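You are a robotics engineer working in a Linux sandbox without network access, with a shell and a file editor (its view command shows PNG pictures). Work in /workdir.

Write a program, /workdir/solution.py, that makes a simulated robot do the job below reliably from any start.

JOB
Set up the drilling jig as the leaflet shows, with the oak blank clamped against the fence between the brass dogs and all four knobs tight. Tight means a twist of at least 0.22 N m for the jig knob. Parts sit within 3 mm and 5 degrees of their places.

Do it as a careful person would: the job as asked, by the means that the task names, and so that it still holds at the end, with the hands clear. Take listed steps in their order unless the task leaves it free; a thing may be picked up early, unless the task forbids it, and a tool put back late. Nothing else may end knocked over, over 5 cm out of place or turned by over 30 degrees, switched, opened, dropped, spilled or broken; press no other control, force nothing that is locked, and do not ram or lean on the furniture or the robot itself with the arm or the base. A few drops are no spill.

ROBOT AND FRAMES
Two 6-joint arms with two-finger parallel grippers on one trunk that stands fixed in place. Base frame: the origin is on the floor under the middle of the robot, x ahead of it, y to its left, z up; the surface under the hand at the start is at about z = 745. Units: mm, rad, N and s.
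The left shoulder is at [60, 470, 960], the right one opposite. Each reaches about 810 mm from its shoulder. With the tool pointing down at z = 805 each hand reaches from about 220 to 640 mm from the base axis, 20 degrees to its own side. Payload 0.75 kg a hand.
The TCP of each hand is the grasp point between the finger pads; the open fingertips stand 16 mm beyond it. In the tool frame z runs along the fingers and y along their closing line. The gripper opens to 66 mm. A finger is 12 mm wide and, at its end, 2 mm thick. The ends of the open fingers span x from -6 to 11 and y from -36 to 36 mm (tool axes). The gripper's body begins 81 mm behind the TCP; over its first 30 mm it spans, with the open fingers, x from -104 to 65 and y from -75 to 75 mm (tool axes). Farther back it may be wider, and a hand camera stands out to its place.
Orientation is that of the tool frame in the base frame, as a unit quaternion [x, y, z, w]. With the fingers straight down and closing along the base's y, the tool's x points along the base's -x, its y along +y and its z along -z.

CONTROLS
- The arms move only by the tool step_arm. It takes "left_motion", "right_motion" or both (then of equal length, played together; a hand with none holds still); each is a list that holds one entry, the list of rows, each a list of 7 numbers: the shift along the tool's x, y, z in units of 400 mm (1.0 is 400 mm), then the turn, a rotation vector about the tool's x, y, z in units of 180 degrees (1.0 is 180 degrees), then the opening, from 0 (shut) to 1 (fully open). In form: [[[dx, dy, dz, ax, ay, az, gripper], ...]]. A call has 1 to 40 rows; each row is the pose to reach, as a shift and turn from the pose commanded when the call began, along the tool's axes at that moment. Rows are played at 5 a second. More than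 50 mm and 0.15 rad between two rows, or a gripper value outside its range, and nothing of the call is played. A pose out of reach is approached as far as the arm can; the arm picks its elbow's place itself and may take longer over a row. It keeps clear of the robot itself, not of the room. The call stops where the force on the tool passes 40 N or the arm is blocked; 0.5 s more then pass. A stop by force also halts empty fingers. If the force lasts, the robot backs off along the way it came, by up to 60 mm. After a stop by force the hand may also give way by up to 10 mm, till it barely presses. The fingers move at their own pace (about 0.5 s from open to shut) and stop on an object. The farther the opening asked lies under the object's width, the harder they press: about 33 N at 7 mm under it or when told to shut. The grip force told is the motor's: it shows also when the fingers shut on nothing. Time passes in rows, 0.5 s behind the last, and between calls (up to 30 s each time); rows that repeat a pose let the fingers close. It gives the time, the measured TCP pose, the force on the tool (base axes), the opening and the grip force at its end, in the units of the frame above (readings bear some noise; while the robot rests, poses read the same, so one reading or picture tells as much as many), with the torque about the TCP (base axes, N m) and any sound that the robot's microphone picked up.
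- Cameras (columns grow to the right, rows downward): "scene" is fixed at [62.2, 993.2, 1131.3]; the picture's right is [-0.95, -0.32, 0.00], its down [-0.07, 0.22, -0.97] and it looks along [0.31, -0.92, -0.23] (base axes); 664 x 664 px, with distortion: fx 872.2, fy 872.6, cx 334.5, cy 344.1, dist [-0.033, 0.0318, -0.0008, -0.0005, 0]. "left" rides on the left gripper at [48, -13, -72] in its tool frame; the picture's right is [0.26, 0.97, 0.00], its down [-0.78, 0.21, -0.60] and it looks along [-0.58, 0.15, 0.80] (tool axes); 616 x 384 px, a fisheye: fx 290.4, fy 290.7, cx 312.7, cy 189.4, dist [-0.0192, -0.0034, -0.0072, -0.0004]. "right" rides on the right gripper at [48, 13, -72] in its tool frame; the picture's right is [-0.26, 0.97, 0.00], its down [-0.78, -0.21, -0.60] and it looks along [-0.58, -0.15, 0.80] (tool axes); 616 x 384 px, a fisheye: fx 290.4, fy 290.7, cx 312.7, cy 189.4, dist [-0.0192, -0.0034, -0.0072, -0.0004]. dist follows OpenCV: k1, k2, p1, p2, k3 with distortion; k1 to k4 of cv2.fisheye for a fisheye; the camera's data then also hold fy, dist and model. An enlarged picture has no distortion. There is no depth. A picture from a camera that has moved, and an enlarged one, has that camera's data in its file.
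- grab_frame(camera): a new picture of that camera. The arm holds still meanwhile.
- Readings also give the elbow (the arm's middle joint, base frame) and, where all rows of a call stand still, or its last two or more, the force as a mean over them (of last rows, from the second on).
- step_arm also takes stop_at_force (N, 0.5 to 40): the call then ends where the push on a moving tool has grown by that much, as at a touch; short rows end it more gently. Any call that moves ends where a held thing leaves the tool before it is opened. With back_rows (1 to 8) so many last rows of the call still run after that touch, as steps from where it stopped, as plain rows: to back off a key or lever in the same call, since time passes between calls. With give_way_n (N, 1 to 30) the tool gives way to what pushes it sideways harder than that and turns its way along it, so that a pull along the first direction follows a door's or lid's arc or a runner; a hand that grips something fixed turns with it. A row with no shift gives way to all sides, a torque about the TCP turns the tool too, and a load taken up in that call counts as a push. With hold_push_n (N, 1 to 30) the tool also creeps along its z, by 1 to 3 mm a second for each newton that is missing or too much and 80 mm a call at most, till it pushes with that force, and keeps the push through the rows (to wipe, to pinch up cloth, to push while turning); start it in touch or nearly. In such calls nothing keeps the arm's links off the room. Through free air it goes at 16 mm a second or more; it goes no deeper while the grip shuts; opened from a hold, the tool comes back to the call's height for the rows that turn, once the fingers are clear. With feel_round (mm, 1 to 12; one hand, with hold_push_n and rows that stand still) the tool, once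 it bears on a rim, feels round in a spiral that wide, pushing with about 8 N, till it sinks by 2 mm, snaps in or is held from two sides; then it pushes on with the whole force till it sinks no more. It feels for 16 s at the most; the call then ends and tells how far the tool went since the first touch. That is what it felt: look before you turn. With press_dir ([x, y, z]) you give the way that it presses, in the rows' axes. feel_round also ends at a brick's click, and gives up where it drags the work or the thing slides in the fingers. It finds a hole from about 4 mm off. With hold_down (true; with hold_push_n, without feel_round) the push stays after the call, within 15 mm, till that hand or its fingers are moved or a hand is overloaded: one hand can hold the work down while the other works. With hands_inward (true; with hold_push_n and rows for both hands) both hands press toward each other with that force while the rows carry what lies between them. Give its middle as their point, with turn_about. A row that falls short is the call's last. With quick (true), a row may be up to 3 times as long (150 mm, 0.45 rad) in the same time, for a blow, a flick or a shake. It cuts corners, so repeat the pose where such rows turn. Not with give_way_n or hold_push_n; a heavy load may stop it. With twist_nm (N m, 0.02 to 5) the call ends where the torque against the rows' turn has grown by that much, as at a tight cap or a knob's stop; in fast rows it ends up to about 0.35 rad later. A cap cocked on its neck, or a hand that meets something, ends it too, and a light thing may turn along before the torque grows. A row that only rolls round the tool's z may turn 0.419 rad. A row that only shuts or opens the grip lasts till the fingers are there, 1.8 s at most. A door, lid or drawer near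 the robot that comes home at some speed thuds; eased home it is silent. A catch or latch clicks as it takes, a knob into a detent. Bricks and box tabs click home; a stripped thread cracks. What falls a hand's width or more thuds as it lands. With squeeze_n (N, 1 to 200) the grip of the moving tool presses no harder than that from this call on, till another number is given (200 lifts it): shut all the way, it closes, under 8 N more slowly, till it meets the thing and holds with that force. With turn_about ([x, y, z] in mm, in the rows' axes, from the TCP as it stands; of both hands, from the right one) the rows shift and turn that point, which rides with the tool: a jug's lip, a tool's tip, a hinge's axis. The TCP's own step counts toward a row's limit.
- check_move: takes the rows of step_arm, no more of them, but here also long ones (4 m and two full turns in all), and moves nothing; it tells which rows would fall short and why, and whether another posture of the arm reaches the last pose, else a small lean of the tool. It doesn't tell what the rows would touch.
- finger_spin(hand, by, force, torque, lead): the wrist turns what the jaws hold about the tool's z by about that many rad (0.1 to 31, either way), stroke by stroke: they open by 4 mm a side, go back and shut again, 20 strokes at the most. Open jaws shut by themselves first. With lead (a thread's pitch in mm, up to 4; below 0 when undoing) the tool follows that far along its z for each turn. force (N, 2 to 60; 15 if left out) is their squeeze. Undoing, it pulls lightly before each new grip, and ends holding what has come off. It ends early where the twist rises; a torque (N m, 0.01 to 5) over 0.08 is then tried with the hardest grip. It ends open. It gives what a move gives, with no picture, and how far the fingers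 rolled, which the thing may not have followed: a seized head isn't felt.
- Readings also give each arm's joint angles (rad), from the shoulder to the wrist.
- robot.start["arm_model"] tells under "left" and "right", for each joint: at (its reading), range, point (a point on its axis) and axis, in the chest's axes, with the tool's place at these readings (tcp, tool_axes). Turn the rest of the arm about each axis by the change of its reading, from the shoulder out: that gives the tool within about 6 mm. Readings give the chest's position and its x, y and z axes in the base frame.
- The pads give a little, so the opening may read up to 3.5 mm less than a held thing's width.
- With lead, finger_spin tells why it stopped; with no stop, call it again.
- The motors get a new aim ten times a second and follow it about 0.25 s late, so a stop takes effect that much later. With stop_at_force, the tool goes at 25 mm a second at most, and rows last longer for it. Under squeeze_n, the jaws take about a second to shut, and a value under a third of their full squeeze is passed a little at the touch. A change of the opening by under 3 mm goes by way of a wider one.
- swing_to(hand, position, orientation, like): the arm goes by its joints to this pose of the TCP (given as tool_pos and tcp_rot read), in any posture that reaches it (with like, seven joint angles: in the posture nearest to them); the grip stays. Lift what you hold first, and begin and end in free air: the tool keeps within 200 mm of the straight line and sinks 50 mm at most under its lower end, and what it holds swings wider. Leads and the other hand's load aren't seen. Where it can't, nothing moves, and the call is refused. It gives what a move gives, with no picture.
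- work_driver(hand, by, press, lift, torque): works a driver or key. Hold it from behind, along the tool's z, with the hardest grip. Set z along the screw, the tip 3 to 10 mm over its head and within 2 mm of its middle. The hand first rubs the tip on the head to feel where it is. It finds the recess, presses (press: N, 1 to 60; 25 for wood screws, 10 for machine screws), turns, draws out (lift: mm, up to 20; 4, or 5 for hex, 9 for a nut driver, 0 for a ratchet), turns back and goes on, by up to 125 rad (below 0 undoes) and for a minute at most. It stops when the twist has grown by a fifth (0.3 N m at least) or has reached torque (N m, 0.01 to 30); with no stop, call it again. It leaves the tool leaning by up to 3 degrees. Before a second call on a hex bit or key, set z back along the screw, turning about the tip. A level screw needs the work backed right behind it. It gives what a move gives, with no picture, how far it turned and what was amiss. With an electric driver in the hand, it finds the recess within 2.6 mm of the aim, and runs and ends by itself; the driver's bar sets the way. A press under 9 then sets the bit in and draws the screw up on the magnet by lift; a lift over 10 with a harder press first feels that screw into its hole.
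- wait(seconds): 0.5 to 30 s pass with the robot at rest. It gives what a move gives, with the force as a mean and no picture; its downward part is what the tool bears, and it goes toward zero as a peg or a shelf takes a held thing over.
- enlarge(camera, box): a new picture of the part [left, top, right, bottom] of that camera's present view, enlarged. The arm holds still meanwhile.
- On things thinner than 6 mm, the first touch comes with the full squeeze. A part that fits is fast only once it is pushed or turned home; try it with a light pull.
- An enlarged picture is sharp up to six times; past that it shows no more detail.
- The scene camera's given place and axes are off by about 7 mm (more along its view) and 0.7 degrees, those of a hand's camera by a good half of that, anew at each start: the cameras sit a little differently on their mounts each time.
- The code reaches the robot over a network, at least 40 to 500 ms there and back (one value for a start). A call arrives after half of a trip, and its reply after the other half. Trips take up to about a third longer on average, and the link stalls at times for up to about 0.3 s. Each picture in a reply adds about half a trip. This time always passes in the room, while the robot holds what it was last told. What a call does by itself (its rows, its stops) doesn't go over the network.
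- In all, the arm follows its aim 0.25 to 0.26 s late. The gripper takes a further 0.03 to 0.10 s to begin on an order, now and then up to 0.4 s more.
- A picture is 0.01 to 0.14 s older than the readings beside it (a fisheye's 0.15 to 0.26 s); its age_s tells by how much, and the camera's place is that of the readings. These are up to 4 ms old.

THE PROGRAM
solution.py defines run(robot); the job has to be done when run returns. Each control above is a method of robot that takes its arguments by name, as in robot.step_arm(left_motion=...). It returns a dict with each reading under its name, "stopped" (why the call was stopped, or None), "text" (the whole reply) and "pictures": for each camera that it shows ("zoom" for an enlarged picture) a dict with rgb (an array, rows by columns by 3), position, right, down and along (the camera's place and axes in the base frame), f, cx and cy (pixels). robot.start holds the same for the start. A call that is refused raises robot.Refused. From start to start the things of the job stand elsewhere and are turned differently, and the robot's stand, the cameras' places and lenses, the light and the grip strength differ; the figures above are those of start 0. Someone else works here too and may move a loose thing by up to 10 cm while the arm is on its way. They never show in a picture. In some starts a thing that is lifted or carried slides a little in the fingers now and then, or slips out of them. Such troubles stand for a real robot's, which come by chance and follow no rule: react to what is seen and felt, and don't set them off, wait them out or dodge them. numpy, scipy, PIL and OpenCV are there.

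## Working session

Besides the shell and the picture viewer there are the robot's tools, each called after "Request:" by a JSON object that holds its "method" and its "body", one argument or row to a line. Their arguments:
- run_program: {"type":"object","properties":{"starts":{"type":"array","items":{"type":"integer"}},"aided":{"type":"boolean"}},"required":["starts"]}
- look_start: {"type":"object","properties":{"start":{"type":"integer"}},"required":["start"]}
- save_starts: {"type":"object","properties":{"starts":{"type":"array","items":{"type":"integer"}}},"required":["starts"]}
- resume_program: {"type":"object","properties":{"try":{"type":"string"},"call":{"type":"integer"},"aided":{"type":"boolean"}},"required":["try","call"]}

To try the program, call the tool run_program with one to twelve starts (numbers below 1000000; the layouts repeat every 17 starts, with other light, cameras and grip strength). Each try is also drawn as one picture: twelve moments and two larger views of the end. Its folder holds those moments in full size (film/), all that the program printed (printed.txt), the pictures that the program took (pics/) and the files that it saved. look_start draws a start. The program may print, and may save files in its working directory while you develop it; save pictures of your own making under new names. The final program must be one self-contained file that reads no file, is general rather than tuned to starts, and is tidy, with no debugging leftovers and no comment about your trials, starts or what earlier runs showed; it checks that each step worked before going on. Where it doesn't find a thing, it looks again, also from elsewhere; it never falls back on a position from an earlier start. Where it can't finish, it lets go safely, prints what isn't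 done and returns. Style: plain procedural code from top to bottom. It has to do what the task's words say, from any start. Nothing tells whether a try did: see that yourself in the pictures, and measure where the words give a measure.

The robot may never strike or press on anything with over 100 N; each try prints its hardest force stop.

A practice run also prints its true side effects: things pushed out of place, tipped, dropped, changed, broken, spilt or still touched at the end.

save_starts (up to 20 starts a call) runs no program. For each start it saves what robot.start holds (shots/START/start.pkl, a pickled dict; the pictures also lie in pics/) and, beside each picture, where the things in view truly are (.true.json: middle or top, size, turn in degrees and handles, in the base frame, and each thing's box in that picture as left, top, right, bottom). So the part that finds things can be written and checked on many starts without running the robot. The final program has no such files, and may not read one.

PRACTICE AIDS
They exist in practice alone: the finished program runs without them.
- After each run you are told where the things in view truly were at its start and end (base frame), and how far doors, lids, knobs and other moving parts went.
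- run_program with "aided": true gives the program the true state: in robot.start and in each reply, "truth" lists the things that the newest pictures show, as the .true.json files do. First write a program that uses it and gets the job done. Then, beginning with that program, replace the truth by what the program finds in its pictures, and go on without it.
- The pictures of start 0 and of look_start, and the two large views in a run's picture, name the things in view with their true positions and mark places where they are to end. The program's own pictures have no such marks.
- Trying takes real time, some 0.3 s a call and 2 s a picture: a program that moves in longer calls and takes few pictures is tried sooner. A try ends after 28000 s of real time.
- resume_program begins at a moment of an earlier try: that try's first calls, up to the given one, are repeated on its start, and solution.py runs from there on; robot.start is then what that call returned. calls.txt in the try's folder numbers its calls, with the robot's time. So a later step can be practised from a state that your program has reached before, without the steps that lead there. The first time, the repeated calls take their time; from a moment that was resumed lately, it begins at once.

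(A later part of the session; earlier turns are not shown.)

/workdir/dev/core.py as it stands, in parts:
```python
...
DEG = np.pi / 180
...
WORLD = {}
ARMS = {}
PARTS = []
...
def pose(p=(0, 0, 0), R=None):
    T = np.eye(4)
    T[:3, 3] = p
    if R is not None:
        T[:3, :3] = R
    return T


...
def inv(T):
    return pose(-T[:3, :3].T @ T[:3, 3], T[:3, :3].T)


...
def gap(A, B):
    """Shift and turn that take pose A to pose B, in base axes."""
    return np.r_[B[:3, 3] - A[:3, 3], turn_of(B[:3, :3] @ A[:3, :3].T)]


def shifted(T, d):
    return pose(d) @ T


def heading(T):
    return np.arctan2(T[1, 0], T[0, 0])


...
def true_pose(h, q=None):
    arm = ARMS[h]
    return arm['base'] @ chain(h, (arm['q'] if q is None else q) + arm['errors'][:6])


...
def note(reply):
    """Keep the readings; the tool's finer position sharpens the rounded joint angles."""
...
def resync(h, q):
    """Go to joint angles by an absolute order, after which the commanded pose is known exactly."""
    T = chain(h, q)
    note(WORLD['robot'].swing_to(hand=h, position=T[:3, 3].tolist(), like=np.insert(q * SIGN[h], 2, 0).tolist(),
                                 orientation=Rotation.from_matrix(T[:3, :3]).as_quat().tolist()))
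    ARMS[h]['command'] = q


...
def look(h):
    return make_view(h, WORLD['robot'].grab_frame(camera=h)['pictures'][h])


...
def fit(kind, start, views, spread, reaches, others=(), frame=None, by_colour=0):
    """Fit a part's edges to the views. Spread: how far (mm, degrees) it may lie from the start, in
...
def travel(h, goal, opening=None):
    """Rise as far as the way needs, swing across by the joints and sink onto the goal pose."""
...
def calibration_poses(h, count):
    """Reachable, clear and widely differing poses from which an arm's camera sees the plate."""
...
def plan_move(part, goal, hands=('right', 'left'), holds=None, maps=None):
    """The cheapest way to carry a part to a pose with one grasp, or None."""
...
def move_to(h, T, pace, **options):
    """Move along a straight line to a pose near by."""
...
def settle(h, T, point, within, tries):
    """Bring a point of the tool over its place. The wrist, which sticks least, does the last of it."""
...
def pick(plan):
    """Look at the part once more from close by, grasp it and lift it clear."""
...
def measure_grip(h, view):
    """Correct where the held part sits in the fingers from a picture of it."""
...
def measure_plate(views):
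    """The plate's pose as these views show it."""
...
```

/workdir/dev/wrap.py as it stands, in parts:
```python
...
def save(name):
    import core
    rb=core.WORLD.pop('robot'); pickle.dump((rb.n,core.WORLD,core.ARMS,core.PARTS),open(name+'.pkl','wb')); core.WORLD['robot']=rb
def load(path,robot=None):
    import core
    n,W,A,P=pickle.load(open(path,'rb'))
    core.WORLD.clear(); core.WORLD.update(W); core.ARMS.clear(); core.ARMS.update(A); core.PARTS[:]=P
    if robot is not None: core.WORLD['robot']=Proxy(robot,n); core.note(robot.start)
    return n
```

```bash
cd /workdir/dev; cat > ex.py <<'E'
import io, contextlib, time, pickle, traceback
from core import *
import core, wrap as W
np.set_printoptions(suppress=True,linewidth=220,precision=1)
def session(robot,state,body):
    t0=time.time()
    with open('out.txt','w',buffering=1) as f, contextlib.redirect_stdout(f):
        W.load(state,robot); WORLD['log']=[]; WORLD.pop('views',None); rb=WORLD['robot']
        try: body(rb)
        except Exception: traceback.print_exc(file=f)
        pickle.dump(WORLD['log'],open('views.pkl','wb')); pickle.dump(rb.log,open('calls.pkl','wb')); print('calls',rb.n,'real %d'%(time.time()-t0))
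def keep(name):
    L=WORLD.pop('log'); W.save(name); WORLD['log']=L; print('saved',name,WORLD['robot'].n)
def of(kind): return [p for p in PARTS if p['kind']==kind]
def extra(r): return ' | '.join(l for l in r['text'].split('\n') if not l.startswith(('left','right','chest','time')))
def still(h,n,**kw):
    return note(WORLD['robot'].step_arm(**{h+'_motion':[[[0,0,0,0,0,0,ARMS[h]['opening']/66]]*n]},**kw))
def hover(plan,rel,depth):
    h=plan['hand']; part=plan['part']; rel=inv(WORLD['plate']['pose'])@plan['target']
    travel(h,shifted(plan['target']@inv(part['grip']),(depth+28)*Z)); v=look(h); measure_grip(h,v)
    return measure_plate([v])@rel
def where(h,seat): return gap(seat,true_pose(h)@ARMS[h]['held']['grip'])*[1,1,1,57.3,57.3,57.3]
E
cat > ../solution.py <<'E'
import sys; sys.path.insert(0,'/workdir/dev')
from ex import *
def body(rb):
    for q,T in calibration_poses('right',3):
        travel('right',T); o=[]
        for k in range(3):
            v=look('right'); f=fit('plate',WORLD['plate']['pose'],[v],(15,15,15,3,3,3),(6,4,3,2,2))
            o.append(gap(v['camera'],WORLD['plate']['pose']@inv(f['pose'])@v['camera'])*[1,1,1,570,570,570])
            if k==1: note(rb.wait(seconds=1))
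        print('timing',*o)
    part=of('dog')[0]; rel=pose([30,90.2,10]); t=time.time(); plan=plan_move(part,WORLD['plate']['pose']@rel); h=plan['hand']
    print('plan',time.time()-t,plan['cost'],h,np.degrees(np.arccos(-plan['grasp'][2,2])),heading(plan['target'])/DEG)
    print(pick(plan)); seat=hover(plan,rel,20); keep('dog')
    for off in ([0,0],[2,0],[0,-2],[-2,2]):
        T=shifted(seat@inv(part['grip']),[*off,22]); move_to(h,shifted(T,6*Z),8); move_to(h,T,2); settle(h,T,part['grip'][:3,3],.4,3); print('at',where(h,seat)); t=rb.log[-1]['r']['time_s']
        r=still(h,5,hold_push_n=10,feel_round=4,press_dir=(true_pose(h)[:3,:3].T@-Z).tolist()); print('  after',where(h,seat),r[h+'_ft_force'],'%.1fs'%(r['time_s']-t),extra(r))
        ARMS[h]['command']=ARMS[h]['q']+ARMS[h]['lag'][:,0]
        move_to(h,shifted(true_pose(h),35*Z),6,free=False); print('  up',where(h,seat))
        resync(h,ARMS[h]['q']+ARMS[h]['lag'][:,0]); v=look(h); measure_grip(h,v); seat=measure_plate([v])@inv(WORLD['plate']['pose'])@plan['target']
def run(robot): session(robot,'/workdir/dev/det0.pkl',body)
E
```

```text
(no output)
```

Request:
{"method": "resume_program", "body": {
  "try": "012_start0",
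  "call": 55
}}

```text
start 0: the program ran to its end; ended at 250 s after 63 calls; force stops 0; side effects: dt dog0 is still touched; picture: runs/013_start0/film.png
truly, at the start (base frame, mm): drilling jig plate middle [470.0, -170.0, 796.0], turned -90.0 degrees; square insert middle [450.0, 50.0, 765.0], turned -90.0 degrees; cherry fence middle [320.0, -170.0, 774.0], turned -90.0 degrees; oak blank middle [535.0, -450.0, 765.0], turned -90.0 degrees; brass dog middle [535.0, 40.0, 776.0], turned -90.0 degrees; blue heel post middle [388.0, 193.0, 778.0], turned 73.0 degrees; red clamp arm middle [410.0, -458.0, 763.0], turned 90.0 degrees; brass dog middle [535.0, 100.0, 776.0], turned -90.0 degrees; blue heel post middle [528.0, 165.0, 778.0], turned 71.0 degrees; red clamp arm middle [367.0, -590.0, 752.0], turned -90.0 degrees; wide washer middle [358.0, 40.0, 765.0], turned -90.0 degrees; wide washer middle [358.0, -380.0, 765.0], turned -90.0 degrees; wide washer middle [302.0, 40.0, 765.0], turned -90.0 degrees; wide washer middle [302.0, -380.0, 765.0], turned -90.0 degrees; jig knob middle [315.0, 110.0, 767.0], turned -90.0 degrees; jig knob middle [315.0, -450.0, 767.0], turned -90.0 degrees
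truly, at the end (base frame, mm): drilling jig plate middle [468.0, -167.0, 796.0], turned -88.0 degrees; square insert middle [450.0, 50.0, 765.0], turned -90.0 degrees; cherry fence middle [320.0, -170.0, 774.0], turned -90.0 degrees; oak blank middle [535.0, -450.0, 765.0], turned -90.0 degrees; brass dog middle [495.0, -77.0, 814.0], turned -80.0 degrees; blue heel post middle [388.0, 193.0, 778.0], turned 73.0 degrees; red clamp arm middle [410.0, -458.0, 763.0], turned 90.0 degrees; brass dog middle [535.0, 100.0, 776.0], turned -90.0 degrees; blue heel post middle [528.0, 165.0, 778.0], turned 71.0 degrees; red clamp arm middle [367.0, -590.0, 752.0], turned -90.0 degrees; wide washer middle [358.0, 40.0, 765.0], turned -90.0 degrees; wide washer middle [358.0, -380.0, 765.0], turned -90.0 degrees; wide washer middle [302.0, 40.0, 765.0], turned -90.0 degrees; wide washer middle [302.0, -380.0, 765.0], turned -90.0 degrees; jig knob middle [315.0, 110.0, 767.0], turned -90.0 degrees; jig knob middle [315.0, -450.0, 767.0], turned -90.0 degrees
```

```bash
cd /workdir; cat runs/013*/out.txt
```

```text
timing [-0.1 -0.2 -0.3  0.9 -0.1  0.1] [ 0.  -0.3 -0.3  1.1 -0.1  0.2] [-0.  -0.  -0.2  0.9  0.1 -0.1]
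timing [ 0.   0.2  0.  -0.   0.5 -0.6] [-0.1 -0.   0.  -0.1  0.4 -0.4] [-0.4 -0.   0.2 -0.   0.7 -1.3]
timing [-0.5  0.8 -0.2 -1.2 -0.   1.5] [-0.1  1.  -0.2 -0.8 -0.7  0.1] [-0.1  1.   0.  -0.8 -0.5  0.3]
plan 0.09397530555725098 3.309372256057978 left 36.99999999999999 -44.49150846637069
pick dog left [ 2.  -2.5  0.1] match 0.78 seen 0.91
  miss [0.6 0.1 0.8] width 17.8 vs plan [-0.8 -0.1 -0.5  0.   0.9 -0.1]
True
  grip [ 2.2  0.3 -2.9 -0.1  2.1  0.1] match 0.95 seen 0.69 [0.3 0.1 0.2 0.4 0.5 1.5]
  plate [ 0.4 -1.  -0.  -0.  -0.   0.1] match 0.98 good 214 [0.1 0.1 0.1]
saved dog 82
at [-0.1  0.8 20.9  0.2  0.3  0.1]
  after [ 5.2 -5.8 17.  -2.4 -1.9 -0.2] [-2.4, 3.4, 7.4] 18.5s the left tool went since the first touch: [0.0, -0.1, -3.8]
  up [-0.1  1.1 20.  -0.2  0.   0.2]
  grip [-1.3  0.2  0.6  0.2  0.2 -0.2] match 0.69 seen 0.59 [0.5 0.2 0.3 0.6 2.4 1.5]
  plate [-0.8 -0.3  0.4  0.   0.3  0.2] match 0.92 good 157 [0.1 0.1 0.1]
at [ 2.  -0.8 22.6 -0.1  0.1 -0.1]
# 97 STOPPED stopped in row 5 (left hand): it sank and bears again, or is held from two sides; the commanded pose is now the measured one
  after [ 4.7 -3.1 -1.  -1.4 -1.1 -0.1] [-1.1, 1.6, 3.3] 7.0s the left tool went since the first touch: [-0.1, 0.2, -5.2] | stopped in row 5 (left hand): it sank and bears again, or is held from two sides; the commanded pose is now the measured one
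  up [ 0.8 -1.7 23.8 -0.7 -0.5 -0.2]
  grip [-0.2 -0.3 -1.8  0.1  0.8 -0.1] match 0.75 seen 0.59 [0.5 0.1 0.6 0.6 1.1 1.5]
  plate [-2.9  1.3 -1.1 -0.   0.3  1. ] match 0.93 good 197 [0.1 0.1 0.1]
at [ 0.8 -2.1 23.3 -0.2  0.1  0.3]
  after [ 3.2 -6.3 18.5 -1.9 -1.1  1.4] [-5.4, 9.9, 9.5] 18.3s the left tool went since the first touch: [-0.5, -0.3, -1.3]
  up [-8.  -4.4 22.4  0.3  1.2  0.5]
  grip [-0.9 -0.1 -1.6 -0.1 -0.6  0.1] match 0.77 seen 0.57 [0.3 0.2 0.4 0.7 1.  1.5]
  plate [-1.2  0.7  0.1 -0.1 -0.   0.9] match 0.87 good 142 [0.1 0.1 0.1]
at [-0.9  2.7 20.4  0.1 -0.2  0.2]
# 115 STOPPED stopped in row 5 (left hand): it sank and bears again, or is held from two sides; the commanded pose is now the measured one
  after [ 2.7 -1.8  1.2 -2.5 -2.5  0.1] [-1.0, 0.8, 3.0] 6.4s the left tool went since the first touch: [-0.3, 0.6, -17.1] | stopped in row 5 (left hand): it sank and bears again, or is held from two sides; the commanded pose is now the measured one
  up [ 0.5  0.5 26.5 -1.7 -1.9  0.4]
  grip [ 0.8 -0.1 -2.8 -0.2  0.5  0.1] match 0.90 seen 0.57 [0.2 0.1 0.1 0.6 0.5 1.5]
  plate [-3.2  1.4  0.2 -0.3  0.3  1.7] match 0.79 good 158 [0.1 0.1 0.1]
calls 118 real 249
```

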